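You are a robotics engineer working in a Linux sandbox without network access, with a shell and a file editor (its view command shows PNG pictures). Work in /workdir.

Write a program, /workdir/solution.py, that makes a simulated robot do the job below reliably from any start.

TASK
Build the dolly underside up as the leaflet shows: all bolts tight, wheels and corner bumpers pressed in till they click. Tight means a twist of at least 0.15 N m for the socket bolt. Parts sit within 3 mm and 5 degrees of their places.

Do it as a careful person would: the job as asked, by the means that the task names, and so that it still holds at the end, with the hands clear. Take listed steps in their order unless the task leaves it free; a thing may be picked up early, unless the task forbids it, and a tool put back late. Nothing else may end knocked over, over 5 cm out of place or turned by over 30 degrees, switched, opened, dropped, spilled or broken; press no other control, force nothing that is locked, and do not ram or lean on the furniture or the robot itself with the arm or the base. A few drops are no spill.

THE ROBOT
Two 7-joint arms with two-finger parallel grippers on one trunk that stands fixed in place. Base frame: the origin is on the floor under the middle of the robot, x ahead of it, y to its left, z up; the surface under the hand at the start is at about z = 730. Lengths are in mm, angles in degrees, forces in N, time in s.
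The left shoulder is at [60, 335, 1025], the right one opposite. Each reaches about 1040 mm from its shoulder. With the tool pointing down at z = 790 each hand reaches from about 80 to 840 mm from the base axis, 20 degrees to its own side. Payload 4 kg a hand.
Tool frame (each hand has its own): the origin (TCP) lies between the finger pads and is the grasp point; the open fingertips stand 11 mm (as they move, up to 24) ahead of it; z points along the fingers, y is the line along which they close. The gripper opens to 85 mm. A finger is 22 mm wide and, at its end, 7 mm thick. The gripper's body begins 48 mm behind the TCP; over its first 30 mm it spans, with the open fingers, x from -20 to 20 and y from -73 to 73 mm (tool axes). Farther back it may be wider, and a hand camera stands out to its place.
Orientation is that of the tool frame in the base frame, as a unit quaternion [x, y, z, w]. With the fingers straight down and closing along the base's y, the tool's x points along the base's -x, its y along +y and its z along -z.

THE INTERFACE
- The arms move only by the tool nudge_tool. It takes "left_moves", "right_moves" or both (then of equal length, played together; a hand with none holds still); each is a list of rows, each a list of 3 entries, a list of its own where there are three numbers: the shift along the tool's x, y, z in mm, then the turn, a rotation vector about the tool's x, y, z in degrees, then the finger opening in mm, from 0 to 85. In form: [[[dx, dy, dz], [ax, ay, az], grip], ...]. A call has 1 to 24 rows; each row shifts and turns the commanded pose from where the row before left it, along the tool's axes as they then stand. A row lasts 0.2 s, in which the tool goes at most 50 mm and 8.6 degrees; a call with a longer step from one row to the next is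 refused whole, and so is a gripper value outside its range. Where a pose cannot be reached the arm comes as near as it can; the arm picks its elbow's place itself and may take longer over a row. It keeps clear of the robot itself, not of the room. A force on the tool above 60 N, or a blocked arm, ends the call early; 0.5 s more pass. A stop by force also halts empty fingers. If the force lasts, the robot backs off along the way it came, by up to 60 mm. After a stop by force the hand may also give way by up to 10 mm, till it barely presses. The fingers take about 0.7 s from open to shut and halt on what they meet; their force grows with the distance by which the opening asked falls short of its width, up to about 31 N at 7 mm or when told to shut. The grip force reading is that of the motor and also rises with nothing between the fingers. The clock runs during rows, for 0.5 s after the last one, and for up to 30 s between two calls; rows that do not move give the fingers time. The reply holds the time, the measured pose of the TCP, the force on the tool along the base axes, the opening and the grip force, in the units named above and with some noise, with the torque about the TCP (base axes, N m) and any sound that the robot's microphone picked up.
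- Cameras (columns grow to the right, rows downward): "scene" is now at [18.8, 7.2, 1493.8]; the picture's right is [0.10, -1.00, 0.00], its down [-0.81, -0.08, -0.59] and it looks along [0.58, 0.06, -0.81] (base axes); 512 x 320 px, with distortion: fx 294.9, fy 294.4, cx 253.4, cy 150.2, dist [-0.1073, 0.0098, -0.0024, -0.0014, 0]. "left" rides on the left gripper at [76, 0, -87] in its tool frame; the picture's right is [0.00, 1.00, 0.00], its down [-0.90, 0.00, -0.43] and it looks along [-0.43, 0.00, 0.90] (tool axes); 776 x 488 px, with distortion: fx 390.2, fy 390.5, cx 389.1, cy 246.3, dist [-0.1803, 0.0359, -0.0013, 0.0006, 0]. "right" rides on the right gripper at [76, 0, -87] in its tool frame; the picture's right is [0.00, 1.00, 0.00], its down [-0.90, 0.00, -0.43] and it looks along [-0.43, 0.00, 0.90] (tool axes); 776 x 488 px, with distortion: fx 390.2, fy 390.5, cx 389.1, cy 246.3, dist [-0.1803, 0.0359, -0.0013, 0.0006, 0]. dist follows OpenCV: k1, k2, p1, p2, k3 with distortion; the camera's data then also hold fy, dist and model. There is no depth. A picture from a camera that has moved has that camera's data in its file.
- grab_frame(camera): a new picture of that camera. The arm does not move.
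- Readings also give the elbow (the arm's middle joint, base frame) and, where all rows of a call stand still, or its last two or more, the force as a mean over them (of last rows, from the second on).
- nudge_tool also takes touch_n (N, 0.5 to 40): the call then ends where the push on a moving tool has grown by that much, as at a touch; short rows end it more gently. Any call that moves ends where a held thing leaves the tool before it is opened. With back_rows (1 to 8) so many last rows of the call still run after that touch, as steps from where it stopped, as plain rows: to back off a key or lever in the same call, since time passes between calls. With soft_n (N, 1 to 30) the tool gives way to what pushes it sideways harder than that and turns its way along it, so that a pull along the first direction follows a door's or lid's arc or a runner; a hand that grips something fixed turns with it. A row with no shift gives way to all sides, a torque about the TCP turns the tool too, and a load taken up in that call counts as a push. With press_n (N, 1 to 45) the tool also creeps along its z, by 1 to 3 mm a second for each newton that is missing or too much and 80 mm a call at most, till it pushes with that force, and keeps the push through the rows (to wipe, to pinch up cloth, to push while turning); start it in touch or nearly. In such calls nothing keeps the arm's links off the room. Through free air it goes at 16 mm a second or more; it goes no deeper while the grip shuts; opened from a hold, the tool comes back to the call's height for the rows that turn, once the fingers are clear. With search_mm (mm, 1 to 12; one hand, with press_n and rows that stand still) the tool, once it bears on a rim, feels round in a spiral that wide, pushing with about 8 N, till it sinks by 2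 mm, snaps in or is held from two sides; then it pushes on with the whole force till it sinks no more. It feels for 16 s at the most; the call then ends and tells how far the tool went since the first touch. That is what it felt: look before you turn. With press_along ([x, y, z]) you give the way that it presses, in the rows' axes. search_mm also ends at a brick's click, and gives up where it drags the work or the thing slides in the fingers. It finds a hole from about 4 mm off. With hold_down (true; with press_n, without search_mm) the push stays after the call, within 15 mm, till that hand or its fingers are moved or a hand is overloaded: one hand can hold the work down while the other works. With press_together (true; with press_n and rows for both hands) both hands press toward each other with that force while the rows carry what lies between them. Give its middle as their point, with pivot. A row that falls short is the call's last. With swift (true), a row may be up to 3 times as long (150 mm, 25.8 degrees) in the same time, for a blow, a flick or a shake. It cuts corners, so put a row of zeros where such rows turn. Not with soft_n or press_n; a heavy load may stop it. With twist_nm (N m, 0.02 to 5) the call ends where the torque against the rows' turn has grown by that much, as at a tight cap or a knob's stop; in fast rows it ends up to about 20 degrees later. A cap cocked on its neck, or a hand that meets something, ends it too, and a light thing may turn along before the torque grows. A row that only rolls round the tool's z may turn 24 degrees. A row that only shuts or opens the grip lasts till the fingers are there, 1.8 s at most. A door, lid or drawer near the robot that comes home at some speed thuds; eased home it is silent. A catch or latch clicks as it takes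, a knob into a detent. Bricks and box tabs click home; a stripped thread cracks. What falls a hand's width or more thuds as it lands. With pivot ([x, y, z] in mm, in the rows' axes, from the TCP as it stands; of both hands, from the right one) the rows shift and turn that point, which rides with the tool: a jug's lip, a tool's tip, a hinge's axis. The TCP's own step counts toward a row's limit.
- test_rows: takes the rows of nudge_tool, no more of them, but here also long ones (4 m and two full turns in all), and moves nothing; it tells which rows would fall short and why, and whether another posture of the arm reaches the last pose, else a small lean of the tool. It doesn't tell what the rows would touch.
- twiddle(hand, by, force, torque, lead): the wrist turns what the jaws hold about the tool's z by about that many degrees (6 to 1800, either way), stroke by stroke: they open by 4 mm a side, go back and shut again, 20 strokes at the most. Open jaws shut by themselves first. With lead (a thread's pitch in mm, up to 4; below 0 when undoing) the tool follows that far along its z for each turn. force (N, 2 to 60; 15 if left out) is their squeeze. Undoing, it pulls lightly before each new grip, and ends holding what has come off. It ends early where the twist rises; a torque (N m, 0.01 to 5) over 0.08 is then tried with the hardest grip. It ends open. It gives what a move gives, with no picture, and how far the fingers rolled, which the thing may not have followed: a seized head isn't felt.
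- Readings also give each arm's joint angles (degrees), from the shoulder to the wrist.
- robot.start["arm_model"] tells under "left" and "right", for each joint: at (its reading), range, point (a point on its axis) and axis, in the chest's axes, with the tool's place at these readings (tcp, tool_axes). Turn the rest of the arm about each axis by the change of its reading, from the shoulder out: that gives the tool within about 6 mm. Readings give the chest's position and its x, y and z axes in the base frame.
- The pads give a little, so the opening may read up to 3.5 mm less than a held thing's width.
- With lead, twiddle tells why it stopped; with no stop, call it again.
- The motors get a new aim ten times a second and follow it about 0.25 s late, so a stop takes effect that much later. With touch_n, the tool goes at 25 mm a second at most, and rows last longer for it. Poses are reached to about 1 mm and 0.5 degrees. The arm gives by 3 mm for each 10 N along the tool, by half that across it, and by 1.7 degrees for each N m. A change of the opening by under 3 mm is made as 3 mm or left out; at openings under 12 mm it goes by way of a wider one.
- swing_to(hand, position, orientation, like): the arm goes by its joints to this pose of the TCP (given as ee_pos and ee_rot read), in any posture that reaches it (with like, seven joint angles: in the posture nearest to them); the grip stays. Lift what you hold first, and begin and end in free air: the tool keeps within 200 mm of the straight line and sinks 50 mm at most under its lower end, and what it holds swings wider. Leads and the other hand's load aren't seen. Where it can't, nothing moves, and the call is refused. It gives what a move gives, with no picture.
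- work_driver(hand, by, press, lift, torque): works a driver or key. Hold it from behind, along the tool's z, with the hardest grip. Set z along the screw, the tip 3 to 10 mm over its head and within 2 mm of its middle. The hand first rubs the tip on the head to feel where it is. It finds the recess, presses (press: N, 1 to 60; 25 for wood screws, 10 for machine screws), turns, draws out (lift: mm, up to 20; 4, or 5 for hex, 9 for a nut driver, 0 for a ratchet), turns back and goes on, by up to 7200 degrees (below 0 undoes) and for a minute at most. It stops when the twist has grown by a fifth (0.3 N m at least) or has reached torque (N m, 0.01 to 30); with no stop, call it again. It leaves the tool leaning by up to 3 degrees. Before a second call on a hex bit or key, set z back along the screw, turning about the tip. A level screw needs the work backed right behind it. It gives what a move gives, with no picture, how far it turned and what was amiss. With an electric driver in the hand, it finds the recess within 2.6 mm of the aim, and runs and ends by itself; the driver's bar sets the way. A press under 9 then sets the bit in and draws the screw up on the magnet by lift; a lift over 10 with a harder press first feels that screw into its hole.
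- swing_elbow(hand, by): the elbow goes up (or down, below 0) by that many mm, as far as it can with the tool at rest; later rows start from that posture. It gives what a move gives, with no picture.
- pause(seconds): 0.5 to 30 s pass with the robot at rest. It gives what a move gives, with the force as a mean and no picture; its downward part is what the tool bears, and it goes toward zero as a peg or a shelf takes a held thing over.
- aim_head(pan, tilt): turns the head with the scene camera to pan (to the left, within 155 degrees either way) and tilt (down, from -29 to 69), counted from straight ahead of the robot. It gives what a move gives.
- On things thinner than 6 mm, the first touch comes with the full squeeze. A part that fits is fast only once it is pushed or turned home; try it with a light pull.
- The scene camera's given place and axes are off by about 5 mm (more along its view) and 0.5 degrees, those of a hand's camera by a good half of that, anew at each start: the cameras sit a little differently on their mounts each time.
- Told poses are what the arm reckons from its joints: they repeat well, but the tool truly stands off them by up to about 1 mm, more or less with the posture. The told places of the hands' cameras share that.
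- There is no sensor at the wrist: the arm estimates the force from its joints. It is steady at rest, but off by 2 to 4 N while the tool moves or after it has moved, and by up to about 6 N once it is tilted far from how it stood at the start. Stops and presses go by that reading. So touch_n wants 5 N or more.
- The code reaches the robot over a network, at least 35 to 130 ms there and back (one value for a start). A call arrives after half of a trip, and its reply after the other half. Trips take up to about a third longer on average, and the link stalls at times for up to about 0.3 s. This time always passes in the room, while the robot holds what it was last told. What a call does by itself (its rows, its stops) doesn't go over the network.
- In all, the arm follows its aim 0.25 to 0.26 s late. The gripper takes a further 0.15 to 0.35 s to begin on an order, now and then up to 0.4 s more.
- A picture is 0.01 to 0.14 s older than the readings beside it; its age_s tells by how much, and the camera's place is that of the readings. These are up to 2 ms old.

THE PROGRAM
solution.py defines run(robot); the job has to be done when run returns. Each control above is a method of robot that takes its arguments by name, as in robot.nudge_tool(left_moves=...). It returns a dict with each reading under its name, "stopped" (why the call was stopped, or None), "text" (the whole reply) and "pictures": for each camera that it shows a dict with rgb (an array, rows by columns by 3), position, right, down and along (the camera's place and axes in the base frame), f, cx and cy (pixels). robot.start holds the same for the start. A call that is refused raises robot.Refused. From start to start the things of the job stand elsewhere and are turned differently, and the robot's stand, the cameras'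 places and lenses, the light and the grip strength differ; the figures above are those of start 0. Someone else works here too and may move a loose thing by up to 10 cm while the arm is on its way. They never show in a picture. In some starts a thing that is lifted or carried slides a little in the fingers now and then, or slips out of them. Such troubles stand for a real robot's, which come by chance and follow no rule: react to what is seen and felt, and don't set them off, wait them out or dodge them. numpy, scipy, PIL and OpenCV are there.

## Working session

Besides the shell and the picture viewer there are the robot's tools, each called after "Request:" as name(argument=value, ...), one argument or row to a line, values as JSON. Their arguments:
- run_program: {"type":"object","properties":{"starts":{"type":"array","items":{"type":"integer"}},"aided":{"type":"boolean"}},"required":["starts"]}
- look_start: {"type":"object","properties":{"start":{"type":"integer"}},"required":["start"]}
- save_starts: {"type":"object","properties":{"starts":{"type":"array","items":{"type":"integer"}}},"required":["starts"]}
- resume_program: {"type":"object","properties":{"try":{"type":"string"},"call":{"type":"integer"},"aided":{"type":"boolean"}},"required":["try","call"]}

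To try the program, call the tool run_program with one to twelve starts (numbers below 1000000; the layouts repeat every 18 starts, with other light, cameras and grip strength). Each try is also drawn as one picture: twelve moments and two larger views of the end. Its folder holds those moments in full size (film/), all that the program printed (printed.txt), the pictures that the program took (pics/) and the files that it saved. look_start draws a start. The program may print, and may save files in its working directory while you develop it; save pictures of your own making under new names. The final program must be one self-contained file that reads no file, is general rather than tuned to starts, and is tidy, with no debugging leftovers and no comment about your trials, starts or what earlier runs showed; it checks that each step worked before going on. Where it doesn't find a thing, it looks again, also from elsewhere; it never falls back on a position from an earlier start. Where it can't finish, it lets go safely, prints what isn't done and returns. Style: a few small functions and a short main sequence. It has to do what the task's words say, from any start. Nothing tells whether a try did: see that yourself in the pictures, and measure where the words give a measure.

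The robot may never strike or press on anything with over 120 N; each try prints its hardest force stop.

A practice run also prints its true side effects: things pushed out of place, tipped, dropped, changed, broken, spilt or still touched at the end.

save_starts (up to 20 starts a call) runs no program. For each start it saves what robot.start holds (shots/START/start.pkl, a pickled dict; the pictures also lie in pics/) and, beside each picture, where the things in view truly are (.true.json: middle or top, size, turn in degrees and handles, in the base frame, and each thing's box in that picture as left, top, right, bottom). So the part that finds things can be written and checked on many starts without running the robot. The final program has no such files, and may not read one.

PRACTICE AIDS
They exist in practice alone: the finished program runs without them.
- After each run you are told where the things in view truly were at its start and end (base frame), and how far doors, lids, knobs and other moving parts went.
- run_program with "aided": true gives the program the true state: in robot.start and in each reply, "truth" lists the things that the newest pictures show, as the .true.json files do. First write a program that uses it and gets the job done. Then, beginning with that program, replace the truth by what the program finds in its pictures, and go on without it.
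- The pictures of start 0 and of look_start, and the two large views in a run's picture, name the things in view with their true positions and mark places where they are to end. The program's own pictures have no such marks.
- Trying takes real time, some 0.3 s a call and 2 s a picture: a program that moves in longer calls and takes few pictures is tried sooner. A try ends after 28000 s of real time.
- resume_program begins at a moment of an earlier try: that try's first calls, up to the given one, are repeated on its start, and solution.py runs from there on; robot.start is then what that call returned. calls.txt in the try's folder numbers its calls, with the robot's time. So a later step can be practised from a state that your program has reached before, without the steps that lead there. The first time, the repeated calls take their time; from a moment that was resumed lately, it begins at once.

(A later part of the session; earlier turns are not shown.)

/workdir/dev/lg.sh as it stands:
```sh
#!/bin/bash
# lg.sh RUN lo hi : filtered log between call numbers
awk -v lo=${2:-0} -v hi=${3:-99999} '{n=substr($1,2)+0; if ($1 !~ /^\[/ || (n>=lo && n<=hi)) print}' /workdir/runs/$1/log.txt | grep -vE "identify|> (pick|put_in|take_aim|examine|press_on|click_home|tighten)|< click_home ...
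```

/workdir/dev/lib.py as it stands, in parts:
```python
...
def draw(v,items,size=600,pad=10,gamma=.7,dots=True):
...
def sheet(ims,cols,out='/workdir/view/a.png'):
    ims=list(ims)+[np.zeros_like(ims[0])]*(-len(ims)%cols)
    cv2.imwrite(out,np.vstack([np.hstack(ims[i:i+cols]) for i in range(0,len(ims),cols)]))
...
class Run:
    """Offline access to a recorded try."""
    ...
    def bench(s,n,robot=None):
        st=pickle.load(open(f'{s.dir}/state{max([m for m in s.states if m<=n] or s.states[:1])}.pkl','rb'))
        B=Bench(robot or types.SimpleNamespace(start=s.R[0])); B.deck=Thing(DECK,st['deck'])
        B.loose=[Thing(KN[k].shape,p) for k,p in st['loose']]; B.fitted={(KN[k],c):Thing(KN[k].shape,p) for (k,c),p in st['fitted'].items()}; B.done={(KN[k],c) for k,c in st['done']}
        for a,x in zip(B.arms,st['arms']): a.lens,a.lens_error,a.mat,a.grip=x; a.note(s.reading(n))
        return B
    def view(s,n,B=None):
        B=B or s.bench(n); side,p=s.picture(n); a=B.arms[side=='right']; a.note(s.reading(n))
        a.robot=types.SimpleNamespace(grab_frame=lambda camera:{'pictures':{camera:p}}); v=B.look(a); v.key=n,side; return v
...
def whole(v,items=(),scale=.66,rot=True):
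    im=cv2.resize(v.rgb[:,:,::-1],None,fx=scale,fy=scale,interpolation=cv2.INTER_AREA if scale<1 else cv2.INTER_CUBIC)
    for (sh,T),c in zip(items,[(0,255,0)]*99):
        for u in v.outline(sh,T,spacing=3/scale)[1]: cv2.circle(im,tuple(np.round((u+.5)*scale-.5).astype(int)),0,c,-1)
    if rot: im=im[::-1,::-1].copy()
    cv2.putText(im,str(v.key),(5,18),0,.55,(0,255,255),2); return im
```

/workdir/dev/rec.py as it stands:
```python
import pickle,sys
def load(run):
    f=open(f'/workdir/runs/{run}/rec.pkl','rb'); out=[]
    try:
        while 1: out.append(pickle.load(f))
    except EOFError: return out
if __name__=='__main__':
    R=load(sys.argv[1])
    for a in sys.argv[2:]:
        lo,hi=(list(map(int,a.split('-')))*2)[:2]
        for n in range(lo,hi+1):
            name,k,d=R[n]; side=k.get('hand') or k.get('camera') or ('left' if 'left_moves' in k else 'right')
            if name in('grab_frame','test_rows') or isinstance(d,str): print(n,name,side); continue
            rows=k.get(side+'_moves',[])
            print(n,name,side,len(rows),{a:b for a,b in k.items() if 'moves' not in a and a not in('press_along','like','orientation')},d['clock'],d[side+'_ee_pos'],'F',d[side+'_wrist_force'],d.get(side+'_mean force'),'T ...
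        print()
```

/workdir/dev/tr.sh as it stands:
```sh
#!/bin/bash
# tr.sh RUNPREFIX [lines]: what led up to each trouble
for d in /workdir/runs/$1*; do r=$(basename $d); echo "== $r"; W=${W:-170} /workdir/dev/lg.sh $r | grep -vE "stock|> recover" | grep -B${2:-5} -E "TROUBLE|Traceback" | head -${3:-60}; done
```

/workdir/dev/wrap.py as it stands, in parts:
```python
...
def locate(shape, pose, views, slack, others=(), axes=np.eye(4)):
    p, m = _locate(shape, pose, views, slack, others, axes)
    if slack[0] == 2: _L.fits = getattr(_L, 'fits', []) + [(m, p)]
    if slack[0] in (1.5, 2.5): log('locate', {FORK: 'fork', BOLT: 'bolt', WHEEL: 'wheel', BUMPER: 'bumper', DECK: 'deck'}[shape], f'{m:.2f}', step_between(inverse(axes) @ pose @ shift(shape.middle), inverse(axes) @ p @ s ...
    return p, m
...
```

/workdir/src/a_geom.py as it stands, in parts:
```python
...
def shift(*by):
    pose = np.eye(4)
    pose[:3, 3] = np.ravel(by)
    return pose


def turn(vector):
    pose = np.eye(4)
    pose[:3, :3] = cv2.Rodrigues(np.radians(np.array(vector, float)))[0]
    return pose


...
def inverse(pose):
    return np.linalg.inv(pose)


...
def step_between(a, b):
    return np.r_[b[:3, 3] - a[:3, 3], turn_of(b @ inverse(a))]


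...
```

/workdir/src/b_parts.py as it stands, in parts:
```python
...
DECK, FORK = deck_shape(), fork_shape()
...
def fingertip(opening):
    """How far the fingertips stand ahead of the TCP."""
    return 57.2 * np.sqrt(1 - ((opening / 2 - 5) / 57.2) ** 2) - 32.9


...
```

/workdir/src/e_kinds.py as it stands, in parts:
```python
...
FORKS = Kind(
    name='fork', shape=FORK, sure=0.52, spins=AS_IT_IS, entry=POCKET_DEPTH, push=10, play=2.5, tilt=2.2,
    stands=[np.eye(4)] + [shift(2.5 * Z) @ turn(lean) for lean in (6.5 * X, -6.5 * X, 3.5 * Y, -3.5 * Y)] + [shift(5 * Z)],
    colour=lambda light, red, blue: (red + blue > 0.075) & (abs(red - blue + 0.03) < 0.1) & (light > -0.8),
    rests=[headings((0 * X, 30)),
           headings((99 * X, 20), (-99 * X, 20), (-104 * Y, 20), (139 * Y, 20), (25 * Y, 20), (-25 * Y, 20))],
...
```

```bash
cd /workdir; cp -r src bak/s3; tail -qn1 runs/015_*/printed.txt; python - <<'E'
import sys,glob; sys.path.insert(0,'dev')
from rec import load
import numpy as np
for r in sorted(glob.glob('runs/01[2-5]_*')):
    try: R=load(r.split('/')[1])
    except Exception as e: continue
    f=[max(x[2]['left_grasp_force'],x[2]['right_grasp_force']) for x in R[1:] if isinstance(x[2],dict) and 'left_grasp_force' in x[2]]
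    print(r,np.percentile(f,[90,97,100]).round(1))
E
cat dev/lib.py; dev/tr.sh 015_start0 8 50
```

```text
clock 1068 calls 631 cpu 152 real 1338
clock 1906 calls 830 cpu 128 real 2370
clock 2088 calls 941 cpu 121 real 2728
clock 1824 calls 807 cpu 105 real 2367
clock 2339 calls 905 cpu 107 real 3097
clock 1777 calls 779 cpu 103 real 2392
runs/013_start0 [30.7 31.  31.2]
runs/013_start3 [33.8 34.1 34.7]
runs/014_start0 [ 0.2 30.8 31.2]
runs/014_start1 [30.7 31.2 31.4]
runs/014_start2 [32.7 33.  33.4]
runs/014_start3 [33.8 34.  34.7]
runs/015_start0 [30.6 30.9 31.3]
runs/015_start1 [30.8 31.1 31.5]
runs/015_start11 [29.8 30.1 30.6]
runs/015_start16 [44.9 45.1 45.6]
runs/015_start2 [32.8 33.1 33.6]
runs/015_start6 [33.8 34.2 34.7]
import pickle,glob,json,time,sys,types
for f in sorted(glob.glob('/workdir/src/*.py')): exec(compile(open(f).read(),f,'exec'))
np.set_printoptions(precision=2,suppress=True,linewidth=170)
MO={'left':shift(-.24,1.02,-3.2)@turn([-.16,.09,-.36]),'right':shift(2.5,2.16,2.5)@turn([-.2,.27,-.24])}
def oldview(f):
    d=pickle.load(open(f,'rb')); p,R,w=d['pose']; T=shift(p); T[:3,:3]=R
    side,pic=list(d['pictures'].items())[0]
    told=frame(pic['position'],pic['along'],pic['down'])
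    return View(pic,types.SimpleNamespace(lens_error=MO[side],lens=inverse(T)@told,opening=w))
def draw(v,items,size=600,pad=10,gamma=.7,dots=True):
    uvs=[v.outline(s,T,spacing=1.5)[1] for s,T in items]; a=np.vstack(uvs+[v.pixels(carry(items[0][1],items[0][0].middle))[None]])
    lo=np.clip(a.min(0)-pad,0,np.array(v.rgb.shape[1::-1])-20).astype(int); hi=np.clip(a.max(0)+pad,lo+10,v.rgb.shape[1::-1]).astype(int)
    scale=size/max(hi-lo)
    im=cv2.resize(v.rgb[lo[1]:hi[1],lo[0]:hi[0],::-1],None,fx=scale,fy=scale,interpolation=cv2.INTER_CUBIC)
    im=(255*(im/255.)**gamma).astype(np.uint8)
    if dots:
      for uv,c in zip(uvs,[(0,255,0),(255,0,255),(255,255,0),(0,0,255)]*9):
        for u in ((uv-lo+.5)*scale-.5): cv2.circle(im,tuple(np.round(u).astype(int)),1 if size>450 else 0,c,-1)
    return np.pad(im[:size,:size],((0,max(0,size-im.shape[0])),(0,max(0,size-im.shape[1])),(0,0)))
def sheet(ims,cols,out='/workdir/view/a.png'):
    ims=list(ims)+[np.zeros_like(ims[0])]*(-len(ims)%cols)
    cv2.imwrite(out,np.vstack([np.hstack(ims[i:i+cols]) for i in range(0,len(ims),cols)]))
def load_survey(run):
    d=pickle.load(open(f'/workdir/runs/{run}/survey.pkl','rb')); rob=types.SimpleNamespace(start=d['start'])
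    arms={s:Arm(rob,s) for s in ('left','right')}; V={}
    for tag,side,p,op,pose,j in d['views']:
        arms[side].opening=op; V[side,tag]=View(p,arms[side])
    return d,arms,V
NAMES={'castor fork':'fork','socket bolt':'bolt','castor wheel':'wheel','corner bumper':'bumper'}
def truth(s):
    out=[]
    for f in sorted(glob.glob(f'/workdir/shots/{s%18}/pics/*.true.json')):
        for t in json.load(open(f))['things']:
            if t['name'] in NAMES and not any(o[0]==NAMES[t['name']] and length(o[1]-t['centre'])<3 for o in out): out.append((NAMES[t['name']],np.array(t['centre']),t['yaw'],t['tilt']))
    return out
def survey(s,run='012'):
    import os
    d,arms,V=load_survey(f'{run}_start{s}'); f=f'/workdir/view/cal{run}_{s}.pkl'
    if not os.path.exists(f):
        D=find_deck(View(d['scene'])); ms=[]
        for side,a in arms.items(): D,m=calibrate(a,D,[v for (sd,t),v in V.items() if sd==side and t>=2]); ms.append((m,D[:3,3]))
        pickle.dump((D,{k:a.lens_error for k,a in arms.items()}),open(f,'wb')); print(s,ms)
    D,E=pickle.load(open(f,'rb'))
    for (side,t),v in V.items(): v.pose=v.told@E[side]; v.key=side,t
    B=Bench(types.SimpleNamespace(start=d['start'])); B.deck=Thing(DECK,D)
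    for a in B.arms: a.lens_error=E[a.side]
    for v in V.values():
        sp=carry(D,BARE_MAT); sp=sp[v.sees(sp)]; v.mat=np.median(v.logs(v.pixels(sp[None]))[0],0)
    return B,list(V.values())
S12=[0,1,2,3,4,5,6,7,8,9,10,15]
import os
sys.path.insert(0,'/workdir/dev')
from rec import load as load_rec
KN={k.name:k for k in KINDS}
class Run:
    """Offline access to a recorded try."""
    def __init__(s,run):
        s.dir=f'/workdir/runs/{run}'; s.R=load_rec(run); s.states=sorted(int(f.split('state')[-1][:-4]) for f in glob.glob(s.dir+'/state*.pkl'))
    def picture(s,n):
        side,p=list(s.R[n][2]['pictures'].items())[0]
        files=sorted((f for f in glob.glob(s.dir+'/pics/*.png') if '/000_' not in f),key=lambda f:int(os.path.basename(f).split('_')[0]))
        grabs=[i for i in range(1,len(s.R)) if s.R[i][0]=='grab_frame']
        return side,dict(p,rgb=cv2.imread(files[grabs.index(n)-len(grabs)])[:,:,::-1].copy())
    def reading(s,n):
        return next(s.R[i][2] for i in range(n,0,-1) if 'left_ee_pos' in s.R[i][2])
    def bench(s,n,robot=None):
        st=pickle.load(open(f'{s.dir}/state{max([m for m in s.states if m<=n] or s.states[:1])}.pkl','rb'))
        B=Bench(robot or types.SimpleNamespace(start=s.R[0])); B.deck=Thing(DECK,st['deck'])
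        B.loose=[Thing(KN[k].shape,p) for k,p in st['loose']]; B.fitted={(KN[k],c):Thing(KN[k].shape,p) for (k,c),p in st['fitted'].items()}; B.done={(KN[k],c) for k,c in st['done']}
        for a,x in zip(B.arms,st['arms']): a.lens,a.lens_error,a.mat,a.grip=x; a.note(s.reading(n))
        return B
    def view(s,n,B=None):
        B=B or s.bench(n); side,p=s.picture(n); a=B.arms[side=='right']; a.note(s.reading(n))
        a.robot=types.SimpleNamespace(grab_frame=lambda camera:{'pictures':{camera:p}}); v=B.look(a); v.key=n,side; return v
    def shots(s,lo=0,hi=10**9): return [n for n in range(max(lo,1),min(hi+1,len(s.R))) if s.R[n][0]=='grab_frame' and s.R[n][1]['camera']!='scene']
    def views(s,lo,hi):
        B=s.bench(lo); return [s.view(n,B) for n in s.shots(lo,hi)]
def whole(v,items=(),scale=.66,rot=True):
    im=cv2.resize(v.rgb[:,:,::-1],None,fx=scale,fy=scale,interpolation=cv2.INTER_AREA if scale<1 else cv2.INTER_CUBIC)
    for (sh,T),c in zip(items,[(0,255,0)]*99):
        for u in v.outline(sh,T,spacing=3/scale)[1]: cv2.circle(im,tuple(np.round((u+.5)*scale-.5).astype(int)),0,c,-1)
    if rot: im=im[::-1,::-1].copy()
    cv2.putText(im,str(v.key),(5,18),0,.55,(0,255,255),2); return im
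== 015_start0
[66 93] < pick w 31.3 miss [0. 0. -0.1]
[69 97] locate fork 0.67 [-0.7 0.5 0. -0.1 0.1 0.4]
[69 97] locate deck 0.80 [-0.2 -0.2 0.3 0.1 0.1 0. ]
[72 104] right {'press_n': 10} [643.6, -53.8, 793.0] F [-2.0, -1.0, 9.6] w 31.3 
[73 109] right {'press_n': 10} [644.4, -53.7, 793.1] F [-1.4, -1.3, 9.1] w 31.3 
[81 115] < seated fork True 2 0.75 [0.7 0.6 -0.6 0.1 0.2 0.3] 0.75 0.38 0.32 0.75 0.75 0.75
[81 115] > install fork (1,1)
[81 115] < choose Plan(left 2.4 at [679.6 337.1 764.1] tilt 0>0 w31 hold [-19. 0. 38.3] to [642.9 136.8 755. ])
[90 128] TROUBLE the fork is not where it was
--
[240 362] < examine [442.5 -222.5 748. ]/78
[246 372] < pick w 11.5 miss [0.7 0. 0.6]
[249 377] locate bolt 0.33 [-1.5 -0. 0.6 -0.4 -3.1 0.1]
[249 377] locate deck 0.78 [0.2 1.1 0.7 -0.1 0.1 -0. ]
[252 378] locate bolt 0.34 [-1.6 0.3 -0.2 -0.3 -6.2 0. ]
[252 378] locate deck 0.75 [-0.1 0.6 0.1 -0.1 0.1 0. ]
[255 380] locate bolt 0.61 [0.9 0.5 2.8 -0.4 -10.9 0. ]
[255 380] locate deck 0.74 [0.1 0.7 0.2 -0.1 0. 0. ]
[255 380] TROUBLE the bolt keeps shifting in the hand
--
[352 587] < seated bolt True 2 0.82 [0.2 -0.8 -2.3 -0.1 0. -0.2] 0.82 0.82 0.53
[357 651] twiddle left {'by': 1800} [643.2, -8.8, 788.9] F [0.8, 0.5, -0.8] w 18.7 fingers rolled: 820.0 | strokes: 6
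[364 658] < seated bolt True 2 0.91 [0. -0.7 -5.6 -0.2 -0.1 0. ] 0.42 0.91 0.91
[369 724] twiddle left {'by': 1800} [643.1, -8.8, 787.0] F [0.1, 2.1, -3.6] w 20.5 fingers rolled: 558.0 | strokes: 7 | stopped: the twist at the wrist rose to the torque
[374 734] left {'press_n': 8} [643.3, -8.5, 791.8] F [-1.8, 0.9, 8.0] w 0.0 
[375 735] < press_on -0.36
[375 735] > install bolt (1,1)
[375 735] < choose Plan(left 7.4 at [399.2 -311.4 748. ] tilt 63>15 w13 hold [-6.5 0. 24.9] to [643. 109.9 767. ])
[375 735] TROUBLE the bolt is not where it was
[425 791] < seated bolt False 4 0.19 [-0.7 -0.9 -1.5 -0.6 -0.8 -0. ] 0.19 0.17 0.18
[425 791] > install bolt (1,1)
[425 791] < choose Plan(left 7.1 at [399.4 -311.4 748.4] tilt 60>15 w13 hold [-6.5 0. 24.9] to [643. 109.9 767. ])
[425 791] TROUBLE the bolt is not where it was
[475 856] < seated bolt False 4 0.18 [1. 1.1 -6.3 0.2 0.2 -0. ] 0.12 0.18 0.18
[475 856] > install bolt (1,1)
[475 856] < choose Plan(left 7.0 at [399.4 -310.8 748.5] tilt 60>15 w13 hold [-6.5 0. 24.9] to [643. 109.9 767. ])
[475 856] TROUBLE the bolt is not where it was
[525 920] < seated bolt False 4 0.15 [0.9 -0.8 -0.4 0.1 0.5 0. ] 0.15 0.13 0.12
[525 920] > install bolt (1,1)
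[525 920] < choose Plan(left 7.1 at [399.8 -311.1 748.5] tilt 60>15 w13 hold [-6.5 0. 24.9] to [643. 109.9 767. ])
[525 920] TROUBLE the bolt is not where it was
[575 983] < seated bolt False 4 0.21 [-0.7 -0.9 -1.6 -0.6 -0.7 -0. ] 0.21 0.20 0.18
[575 983] > install bolt (1,1)
[575 983] < choose Plan(left 7.1 at [399.3 -311.4 748.3] tilt 61>15 w13 hold [6.5 0. 24.9] to [643. 109.9 767. ])
[575 983] TROUBLE the bolt is not where it was
[625 1047] < seated bolt False 4 0.17 [1.5 1.2 -5.8 -0.2 0.3 -0. ] 0.16 0.17 0.17
[625 1047] > install bolt (1,1)
[625 1047] < choose Plan(left 7.1 at [399.3 -311.1 748.4] tilt 60>15 w13 hold [6.5 0. 24.9] to [643. 109.9 767. ])
[625 1047] TROUBLE the bolt is not where it was
```

```bash
cd /workdir; for k in fork bolt wheel bumper deck; do echo $k; grep -h "locate $k" runs/015_*/log.txt | awk '{print $5}' | sort | tr '\n' ' '; echo; done; dev/lg.sh 015_start1 135 175; dev/lg.sh 015_start6 355 392
```

```text
fork
0.50 0.50 0.54 0.55 0.57 0.59 0.60 0.60 0.61 0.61 0.62 0.63 0.66 0.66 0.67 0.67 0.67 0.69 0.70 0.70 0.70 0.72 0.73 0.73 0.73 0.75 0.80 
bolt
0.33 0.34 0.40 0.61 0.73 0.74 0.77 0.78 0.78 0.78 0.79 0.79 0.81 0.82 0.82 0.83 0.84 0.84 0.84 0.86 0.86 0.86 0.87 0.88 0.88 0.88 
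wheel
0.54 0.59 0.61 0.64 0.65 0.66 0.68 0.70 0.72 0.75 0.75 0.75 0.75 0.77 0.79 0.82 0.82 0.83 0.84 0.84 0.84 0.85 
bumper
0.54 0.58 0.59 0.60 0.65 0.65 0.66 0.67 0.71 0.71 0.72 0.72 0.73 0.79 0.80 0.81 0.81 0.81 0.84 0.84 
deck
0.50 0.50 0.52 0.52 0.53 0.53 0.56 0.58 0.59 0.59 0.60 0.60 0.60 0.61 0.61 0.61 0.62 0.63 0.63 0.64 0.64 0.64 0.65 0.65 0.65 0.65 0.65 0.66 0.66 0.67 0.67 0.67 0.67 0.67 0.67 0.67 0.68 0.68 0.68 0.68 0.68 0.68 0.68 0.69 0.69 0.69 0.69 0.70 0.70 0.70 0.70 0.70 0.71 0.71 0.71 0.71 0.72 0.72 0.73 0.73 0.73 0.73 0.73 0.74 0.74 0.74 0.74 0.74 0.75 0.75 0.75 0.75 0.76 0.76 0.76 0.76 0.76 0.76 0.77 0.77 0.77 0.77 0.78 0.78 0.78 0.80 0.80 0.80 0.81 0.81 0.82 0.82 0.83 0.84 0.84 
[138 208] < seated fork True 2 0.72 [1.5 -1.2 0.4 -0.2 0.1 -0.2] 0.72 0.43 0.38 0.72 0.72 0.72
[138 208] > install fork (-1,1)
[138 208] < choose Plan(left 6.1 at [857.1 373. 751.9] tilt 36>35 w27 hold [18.9 -19. 38.7] to [626.8 186. 755. ])
[145 220] < examine [857.6 373.5 752.2]/1
[151 229] < pick w 28.1 miss [-0.4 0. -0.2]
[154 234] locate fork 0.50 [-2.1 0.1 3.4 -1.4 4. -0.6]
[154 234] locate deck 0.65 [1.2 -0.8 0.4 -0.1 -0.1 -0.3]
[157 235] locate fork 0.50 [-0.2 -0. 0.3 -0.3 -0.1 -0.1]
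[157 235] locate deck 0.52 [-1.1 -0.7 1. -0.1 -0.1 -0.1]
[160 242] left {'press_n': 10} [616.7, 204.8, 799.8] F [3.8, -0.6, 8.7] w 28.1 
[161 247] left {'press_n': 10} [616.5, 205.0, 798.9] F [3.3, 0.8, 8.9] w 28.1 
[169 253] < seated fork False 2 0.64 [-6.8 -0.4 3.7 -0.4 6.8 -1.4] 0.61 0.50 0.40 0.64 0.49 0.40
[169 253] TROUBLE the fork is not in its seat
[169 253] > recover fork (-1,1) 0
[357 989] left {'press_n': 8} [577.2, -60.2, 791.7] F [-4.8, 2.3, 7.4] w 0.0 
[358 990] < press_on -0.50
[358 990] > install bolt (-1,1)
[358 990] < choose Plan(right 7.3 at [466.7 -302.3 748.9] tilt 11>65 w13 hold [-6.6 0. 22.8] to [576.9 58.2 766.9])
[366 1002] < examine [466.2 -301.1 749. ]/75
[372 1011] < pick w 12.8 miss [-0. 0. 0.3]
[375 1016] locate bolt 0.78 [0.8 -0.4 0.5 -0.1 1.6 -0.2]
[375 1016] locate deck 0.70 [0.4 -0.6 0.2 -0.3 -0.2 0.2]
[378 1023] right {'press_n': 8} [582.2, 40.5, 785.1] F [0.8, -3.2, 7.5] w 12.4 
[379 1028] right {'press_n': 8, 'search_mm': 3} [581.0, 38.2, 785.1] F [-0.2, -1.1, 1.9] w 11.5 went: [-1.0, -2.3, -0.3] | stop: it sank and bears again, or is held from two sides; the commanded pose 
[383 1031] locate bolt 0.73 [0.7 -0. 1.1 0.1 -0.1 0.1]
[383 1031] locate deck 0.68 [0.9 -0.4 0.2 -0.3 -0.1 -0. ]
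[386 1038] right {'press_n': 8} [583.0, 38.9, 785.6] F [-1.9, -3.1, 7.5] w 11.5 
[387 1044] right {'press_n': 8, 'search_mm': 5} [582.2, 38.0, 785.1] F [-0.5, -0.2, 1.6] w 11.5 went: [-0.8, -0.8, -0.2] | stop: it sank and bears again, or is held from two sides; the commanded pose 
[388 1045] TROUBLE the bolt does not go in
[388 1045] > recover bolt (-1,1) 0
[388 1045] > lay_down right [447.1 11.7 748.7]
```

```bash
cd /workdir; cat > /tmp/a.py <<'E'
exec(open('/workdir/dev/lib.py').read())
r=Run('015_start1'); ims=[whole(r.view(n),scale=.8) for n in (154,157)]
r=Run('015_start6'); ims+=[whole(r.view(n),scale=.8) for n in (375,383)]
sheet(ims,2)
E
python /tmp/a.py
```

```text
(no output)
```

View /workdir/view/a.png

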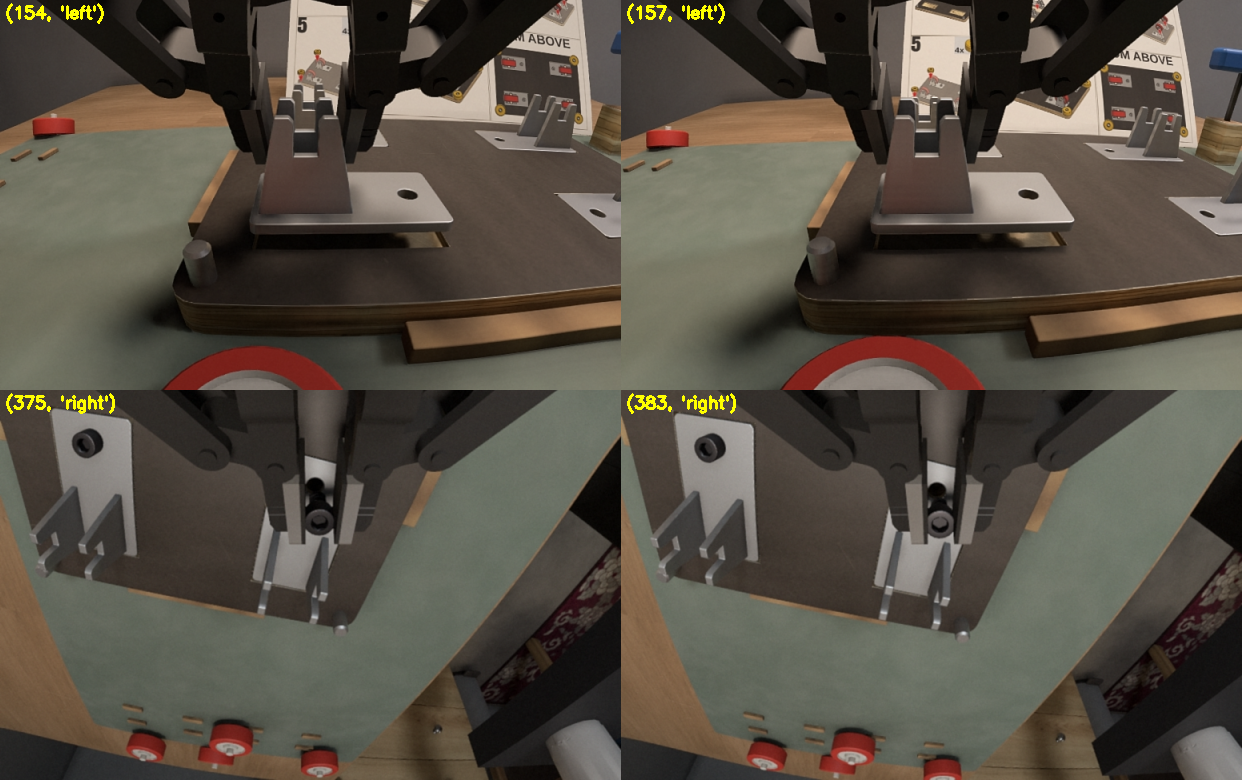

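```bash
cd /workdir; python dev/rec.py 015_start6 373-388 | cut -c1-220; python dev/rec.py 015_start1 146-162 | cut -c1-220; dev/lg.sh 015_start6 388 400
```

```text
373 test_rows right
374 nudge_tool right 21 {} 1016.1 [580.9, 41.4, 803.8] F [-0.5, -0.6, 0.0] None T [0.23, 0.21, 0.13] w 12.8 33.8 
375 grab_frame right
376 nudge_tool right 2 {} 1017.3 [582.3, 40.9, 800.3] F [-0.4, 0.3, 0.6] None T [0.0, 0.27, 0.14] w 12.8 33.8 
377 nudge_tool right 3 {'touch_n': 10} 1018.5 [582.2, 40.7, 793.4] F [1.4, -0.8, 1.8] None T [0.0, 0.39, 0.36] w 12.8 33.5 
378 nudge_tool right 20 {'press_n': 8} 1023.0 [582.2, 40.5, 785.1] F [0.8, -3.2, 7.5] [1.01, -2.64, 6.12] T [0.07, 0.48, 0.48] w 12.4 34.1 
379 nudge_tool right 20 {'press_n': 8, 'search_mm': 3} 1028.4 [581.0, 38.2, 785.1] F [-0.2, -1.1, 1.9] [0.74, -3.2, 8.76] T [-0.07, 0.22, 0.22] w 11.5 34.5 stopped in row 20 (right hand): it sank and bears again, or is h
380 nudge_tool right 2 {} 1029.4 [581.2, 38.1, 800.6] F [0.8, 0.2, -0.5] None T [0.11, 0.32, 0.4] w 11.5 33.3 
381 test_rows right
382 nudge_tool right 3 {} 1030.6 [581.7, 40.7, 803.0] F [-0.5, 0.8, -2.5] None T [0.39, 0.26, 0.19] w 11.5 33.8 
383 grab_frame right
384 nudge_tool right 2 {} 1031.8 [582.6, 40.4, 800.2] F [0.4, 0.6, -1.5] None T [0.27, 0.3, 0.41] w 11.5 33.6 
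385 nudge_tool right 3 {'touch_n': 10} 1033.0 [583.5, 39.0, 793.3] F [0.8, 0.0, 1.3] None T [-0.15, 0.33, 0.31] w 11.5 33.6 
386 nudge_tool right 20 {'press_n': 8} 1037.6 [583.0, 38.9, 785.6] F [-1.9, -3.1, 7.5] [-1.52, -2.49, 6.03] T [0.11, 0.54, 0.15] w 11.5 33.7 
387 nudge_tool right 20 {'press_n': 8, 'search_mm': 5} 1043.6 [582.2, 38.0, 785.1] F [-0.5, -0.2, 1.6] [-0.7, -2.07, 8.78] T [0.07, 0.15, 0.05] w 11.5 34.2 stopped in row 20 (right hand): it sank and bears again, or is h
388 nudge_tool right 2 {} 1044.6 [581.7, 37.9, 800.5] F [2.4, -0.1, 1.1] None T [0.09, 0.49, 0.47] w 11.5 34.4 

146 test_rows left
147 nudge_tool left 3 {} 222.3 [851.8, 394.0, 812.5] F [1.9, 0.6, 0.6] None T [0.08, 0.44, -0.29] w 37.6 0.0 
148 nudge_tool left 9 {'touch_n': 10} 224.7 [851.0, 391.6, 782.6] F [1.6, 0.2, 1.0] None T [0.12, 0.39, -0.16] w 37.6 0.0 
149 nudge_tool left 4 {'touch_n': 10} 226.1 [852.0, 393.8, 772.3] F [1.0, -0.1, 0.2] None T [0.04, 0.28, -0.17] w 37.6 0.0 
150 nudge_tool left 1 {} 227.4 [853.0, 393.8, 773.7] F [1.8, -0.2, 1.7] [1.58, -0.09, 1.19] T [-0.01, 0.37, -0.27] w 28.3 30.9 
151 nudge_tool left 6 {'touch_n': 20} 229.2 [852.2, 393.6, 792.7] F [1.7, 0.3, -0.4] None T [0.12, 0.35, -0.46] w 28.1 31.0 
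152 test_rows left
153 nudge_tool left 17 {} 233.6 [619.6, 205.1, 812.8] F [1.3, 0.3, -0.4] None T [0.11, 0.34, -0.11] w 28.1 30.7 
154 grab_frame left
155 test_rows left
156 nudge_tool left 4 {} 235.3 [614.6, 205.7, 814.2] F [1.7, -0.2, 0.1] None T [0.14, 0.5, -0.25] w 28.1 31.0 
157 grab_frame left
158 nudge_tool left 2 {} 236.6 [613.6, 205.9, 811.4] F [1.6, -0.2, 0.2] None T [0.11, 0.48, -0.21] w 28.1 30.8 
159 nudge_tool left 3 {'touch_n': 10} 237.8 [613.6, 205.2, 805.7] F [1.5, 0.4, -0.4] None T [0.06, 0.43, -0.17] w 28.1 30.8 
160 nudge_tool left 20 {'press_n': 10} 242.4 [616.7, 204.8, 799.8] F [3.8, -0.6, 8.7] [3.47, -0.43, 7.91] T [0.0, 0.35, -0.11] w 28.1 30.5 
161 nudge_tool left 20 {'press_n': 10} 247.0 [616.5, 205.0, 798.9] F [3.3, 0.8, 8.9] [3.36, 0.74, 8.87] T [0.07, 0.39, -0.09] w 28.1 30.8 
162 nudge_tool left 1 {} 248.6 [616.2, 205.1, 799.0] F [1.2, 0.2, -0.1] [1.3, 0.17, 0.11] T [0.0, 0.34, -0.17] w 40.8 0.1 

[388 1045] TROUBLE the bolt does not go in
[388 1045] > recover bolt (-1,1) 0
[388 1045] > lay_down right [447.1 11.7 748.7]
```

```bash
cd /workdir; cat > /tmp/a.py <<'E'
exec(open('/workdir/dev/lib.py').read())
r=Run('015_start1'); B=r.bench(154); v=r.view(154,B); v2=r.view(157,B)
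H=[h for h in FORKS.holds if h.width==27 and abs(h.pose[:3,3]-[18.9,-19,38.7]).max()<.2]; print(len(H))
h=H[0]; P=v.tool@h.pose; ims=[draw(v,[(FORK,P)],size=420)]
res=[]
for a in (-12,-6,0,6,12):
  for dx,dz in ((0,0),(3,0),(-3,0),(0,3),(0,-3)):
    piv=shift(0,0,fingertip(27)-12)
    g=v.tool@shift(dx,0,dz)@piv@turn(a*Y)@inverse(piv)@h.pose
    p,m=locate(FORK,g,[v],(2.5,.5,2.5,1.5,8,1.5),axes=v.tool); res.append((m,p))
    print(a,dx,dz,round(m,2),step_between(h.pose@shift(FORK.middle),inverse(v.tool)@p@shift(FORK.middle)))
ims.append(draw(v,[(FORK,res[10][1])],size=420))
m,p=max(res,key=lambda e:e[0]); ims.append(draw(v,[(FORK,p)],size=420))
sheet(ims,3)
E
python /tmp/a.py
```

```text
1
-12 0 0 0.4 [-2.96  0.16  2.83 -1.28 -1.88 -0.45]
-12 3 0 0.69 [ 2.14  0.17 -0.44 -1.03 -0.63 -0.27]
-12 -3 0 0.4 [-3.02  0.16  2.85 -1.19 -2.76 -0.41]
-12 0 3 0.72 [ 2.07  0.2  -0.36 -1.04 -0.54 -0.4 ]
-12 0 -3 0.38 [-2.89  0.15  2.29 -1.09 -3.78 -0.33]
-6 0 0 0.71 [ 2.09  0.19 -0.39 -1.05 -0.56 -0.36]
-6 3 0 0.69 [ 2.13  0.16 -0.42 -1.01 -0.65 -0.25]
-6 -3 0 0.44 [-2.9   0.15  2.85 -1.3  -0.92 -0.42]
-6 0 3 0.69 [ 2.15  0.18 -0.44 -1.01 -0.67 -0.24]
-6 0 -3 0.49 [-2.35  0.13  3.08 -1.33  4.02 -0.58]
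0 0 0 0.49 [-2.39  0.13  3.18 -1.35  4.01 -0.58]
0 3 0 0.69 [ 2.15  0.18 -0.45 -1.03 -0.64 -0.26]
0 -3 0 0.49 [-2.42  0.13  3.25 -1.51  3.96 -0.64]
0 0 3 0.69 [ 2.15  0.18 -0.44 -1.01 -0.67 -0.24]
0 0 -3 0.49 [-2.35  0.13  3.08 -1.38  4.02 -0.61]
6 0 0 0.49 [-2.37  0.13  3.12 -1.36  4.03 -0.59]
6 3 0 0.69 [ 2.17  0.16 -0.47 -1.01 -0.7  -0.2 ]
6 -3 0 0.49 [-2.38  0.12  3.15 -1.34  4.   -0.58]
6 0 3 0.69 [ 2.15  0.17 -0.45 -1.03 -0.67 -0.24]
6 0 -3 0.47 [-2.26  0.12  2.86 -1.32  4.08 -0.57]
12 0 0 0.48 [-2.31  0.12  2.99 -1.39  4.06 -0.61]
12 3 0 0.71 [ 2.09  0.2  -0.4  -1.09 -0.51 -0.42]
12 -3 0 0.48 [-2.32  0.12  3.   -1.37  4.07 -0.6 ]
12 0 3 0.72 [ 2.08  0.2  -0.38 -1.05 -0.53 -0.39]
12 0 -3 0.47 [-2.09  0.14  2.43 -1.27  4.16 -0.54]
```

View /workdir/view/a.png

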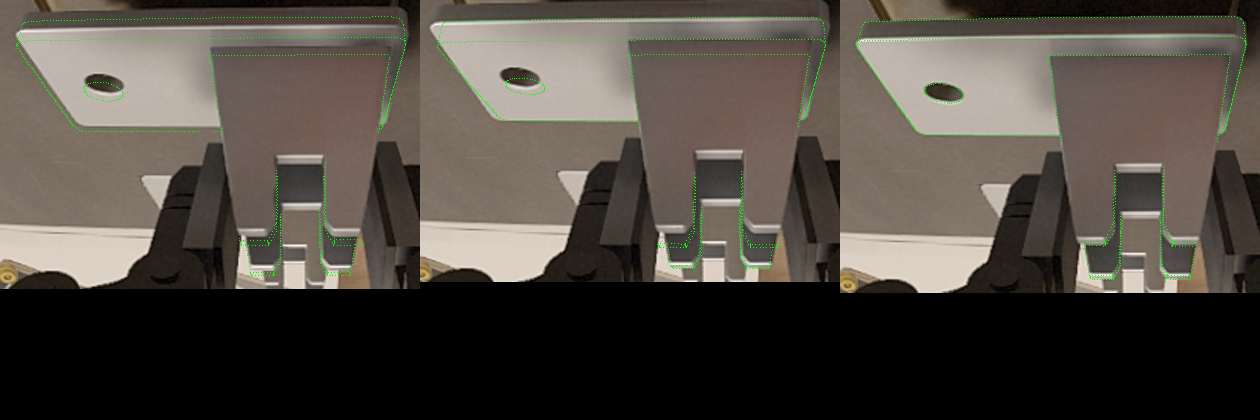

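```bash
cd /workdir; grep -n -B3 -A3 -h "REFUSED" runs/01[45]_*/log.txt | cut -c1-260 | head -60; grep -c "swing_to" runs/015_*/log.txt; python - <<'E'
import sys,glob; sys.path.insert(0,'dev')
from rec import load
import numpy as np
for r in sorted(glob.glob('runs/015_*')):
    R=load(r.split('/')[1]); out=[]
    for s in ('left','right'):
        st=False
        for n,x in enumerate(R[1:],1):
            if isinstance(x[2],dict) and s+'_joint angles' in x[2]:
                j=x[2][s+'_joint angles']
                if (j[1]<0)!=st: st=not st; print(r,s,n,x[0],np.round(x[2][s+'_ee_pos']),np.round(j))
print(R[0]['arm_model']['left']['range'], R[2][2]['left_joint angles'])
E
```

```text
79-[141 221]  < examine [772.8 324.1 753.3]/2
80-[141 221]  > pick Plan(left 6.3 at [772.8 324.1 753.3] tilt 12>10 w31.2 hold [24.6  0.  34.4] to [526.8 136.5 754.9])
81-[142 221]   test_rows left hand would fall short: row 1, 2, 3, 4 (row 1: joint 4 at its end (1 is at the shoulder); short by 25.0 mm and 0.0 degrees; another posture of the arm reaches the last pose)
82:[144 223]   REFUSED swing_to it found no way there; nothing moved
83-[144 223]   TROUBLE it found no way there; nothing moved
84-[144 223] > recover fork (-1,1) 0
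85-[195 283]   locate fork 0.23 [-0.5 -1.1  0.5  1.9 -2.   0.3]
--
151-[262 429]  < examine [773.  323.9 753.1]/2
152-[262 429]  > pick Plan(left 7.2 at [773.  323.9 753.1] tilt 12>10 w31.2 hold [24.6  0.  34.4] to [526.8 136.5 754.9])
153-[263 429]   test_rows left hand would fall short: row 1, 2, 3, 4 (row 1: joint 4 at its end (1 is at the shoulder); short by 27.0 mm and 0.0 degrees; another posture of the arm reaches the last pose)
154:[265 431]   REFUSED swing_to it found no way there; nothing moved
155-[265 431]   TROUBLE it found no way there; nothing moved
156-[265 431] > recover fork (-1,1) -25
157-[316 492]   locate fork 0.26 [ 0.1 -0.6 -0.5  0.2 -1.8  0. ]
--
187-[322 536]  < examine [772.6 324.  753.2]/2
188-[322 536]  > pick Plan(left 6.4 at [772.6 324.  753.2] tilt 12>10 w31.2 hold [24.6  0.  34.4] to [526.8 136.5 754.9])
189-[323 536]   test_rows left hand would fall short: row 1, 2, 3, 4 (row 1: joint 4 at its end (1 is at the shoulder); short by 21.0 mm and 0.0 degrees; another posture of the arm reaches the last pose)
190:[325 538]   REFUSED swing_to it found no way there; nothing moved
191-[325 538]   TROUBLE it found no way there; nothing moved
192-[325 538] > recover fork (-1,1) 0
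193-[376 597]   locate fork 0.22 [-0.3 -1.   0.3  1.7 -2.1  0.3]
--
227-[388 648]  < examine [772.9 324.2 753.3]/2
228-[388 648]  > pick Plan(left 6.5 at [772.9 324.2 753.3] tilt 12>10 w31.2 hold [24.6  0.  34.4] to [526.8 136.5 754.9])
229-[389 648]   test_rows left hand would fall short: row 1, 2, 3, 4 (row 1: joint 4 at its end (1 is at the shoulder); short by 32.0 mm and 0.0 degrees; another posture of the arm reaches the last pose)
230:[391 649]   REFUSED swing_to it found no way there; nothing moved
231-[391 649]   TROUBLE it found no way there; nothing moved
232-[391 649] > recover fork (-1,1) 25
233-[394 652]  test_rows left hand would fall short: row 1 (row 1: joint 4 at its end (1 is at the shoulder); short by 9.0 mm and 0.0 degrees; another posture of the arm reaches the last pose)
--
278-[450 763]  < examine [773.  324.  753.2]/2
279-[450 763]  > pick Plan(left 7.0 at [773.  324.  753.2] tilt 12>10 w31.2 hold [24.6  0.  34.4] to [526.8 136.5 754.9])
280-[451 763]   test_rows left hand would fall short: row 1, 2, 3, 4 (row 1: joint 4 at its end (1 is at the shoulder); short by 29.0 mm and 0.0 degrees; another posture of the arm reaches the last pose)
281:[453 765]   REFUSED swing_to it found no way there; nothing moved
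282-[453 765]   TROUBLE it found no way there; nothing moved
--
292-[646 1597]  > put_in Plan(right 4.6 at [ 539.7 -290.1  750.8] tilt 3>0 w34 hold [ 0.  0. 20.] to [583.2 -42.2 768.2]) bumper (1,-1)
293-[646 1597]   > take_aim Plan(right 4.6 at [ 539.7 -290.1  750.8] tilt 3>0 w34 hold [ 0.  0. 20.] to [583.2 -42.2 768.2]) bumper
294-[647 1597]    test_rows right hand would fall short: row 10, 11, 12 (row 10: joint 1 at its end (1 is at the shoulder); short by 10.0 mm and 0.0 degrees; another posture of the arm reaches the last pose)
295:[649 1599]    REFUSED swing_to it found no way there; nothing moved
296-[649 1599]    TROUBLE it found no way there; nothing moved
297-[649 1599] > recover bumper (1,-1) 0
298-[649 1599]  > lay_down right [ 590.4 -279.2  750.3]
runs/015_start0/log.txt:3
runs/015_start1/log.txt:3
runs/015_start11/log.txt:3
runs/015_start16/log.txt:6
runs/015_start2/log.txt:3
runs/015_start6/log.txt:3
runs/015_start16 right 563 nudge_tool [ 402. -500. 1032.] [ 96. -30.  96.  98.  30.  80. 135.]
runs/015_start16 right 696 swing_to [375.  50. 964.] [ 24.  36. -50.  86.  33.  70. 102.]
runs/015_start6 left 601 nudge_tool [ 428.  306. 1031.] [ 67.  -9.  56. 117.  13.  49.  78.]
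runs/015_start6 left 635 swing_to [494.  59. 960.] [  10.   32.  -57.  118.   89.   60. -120.]
[[-175.0, 175.0], [-126.0, 126.0], [-175.0, 175.0], [2.0, 145.0], [-175.0, 175.0], [-117.0, 117.0], [-175.0, 175.0]] [-76.2, 26.1, -72.3, 95.5, 25.6, 77.5, 139.9]
```

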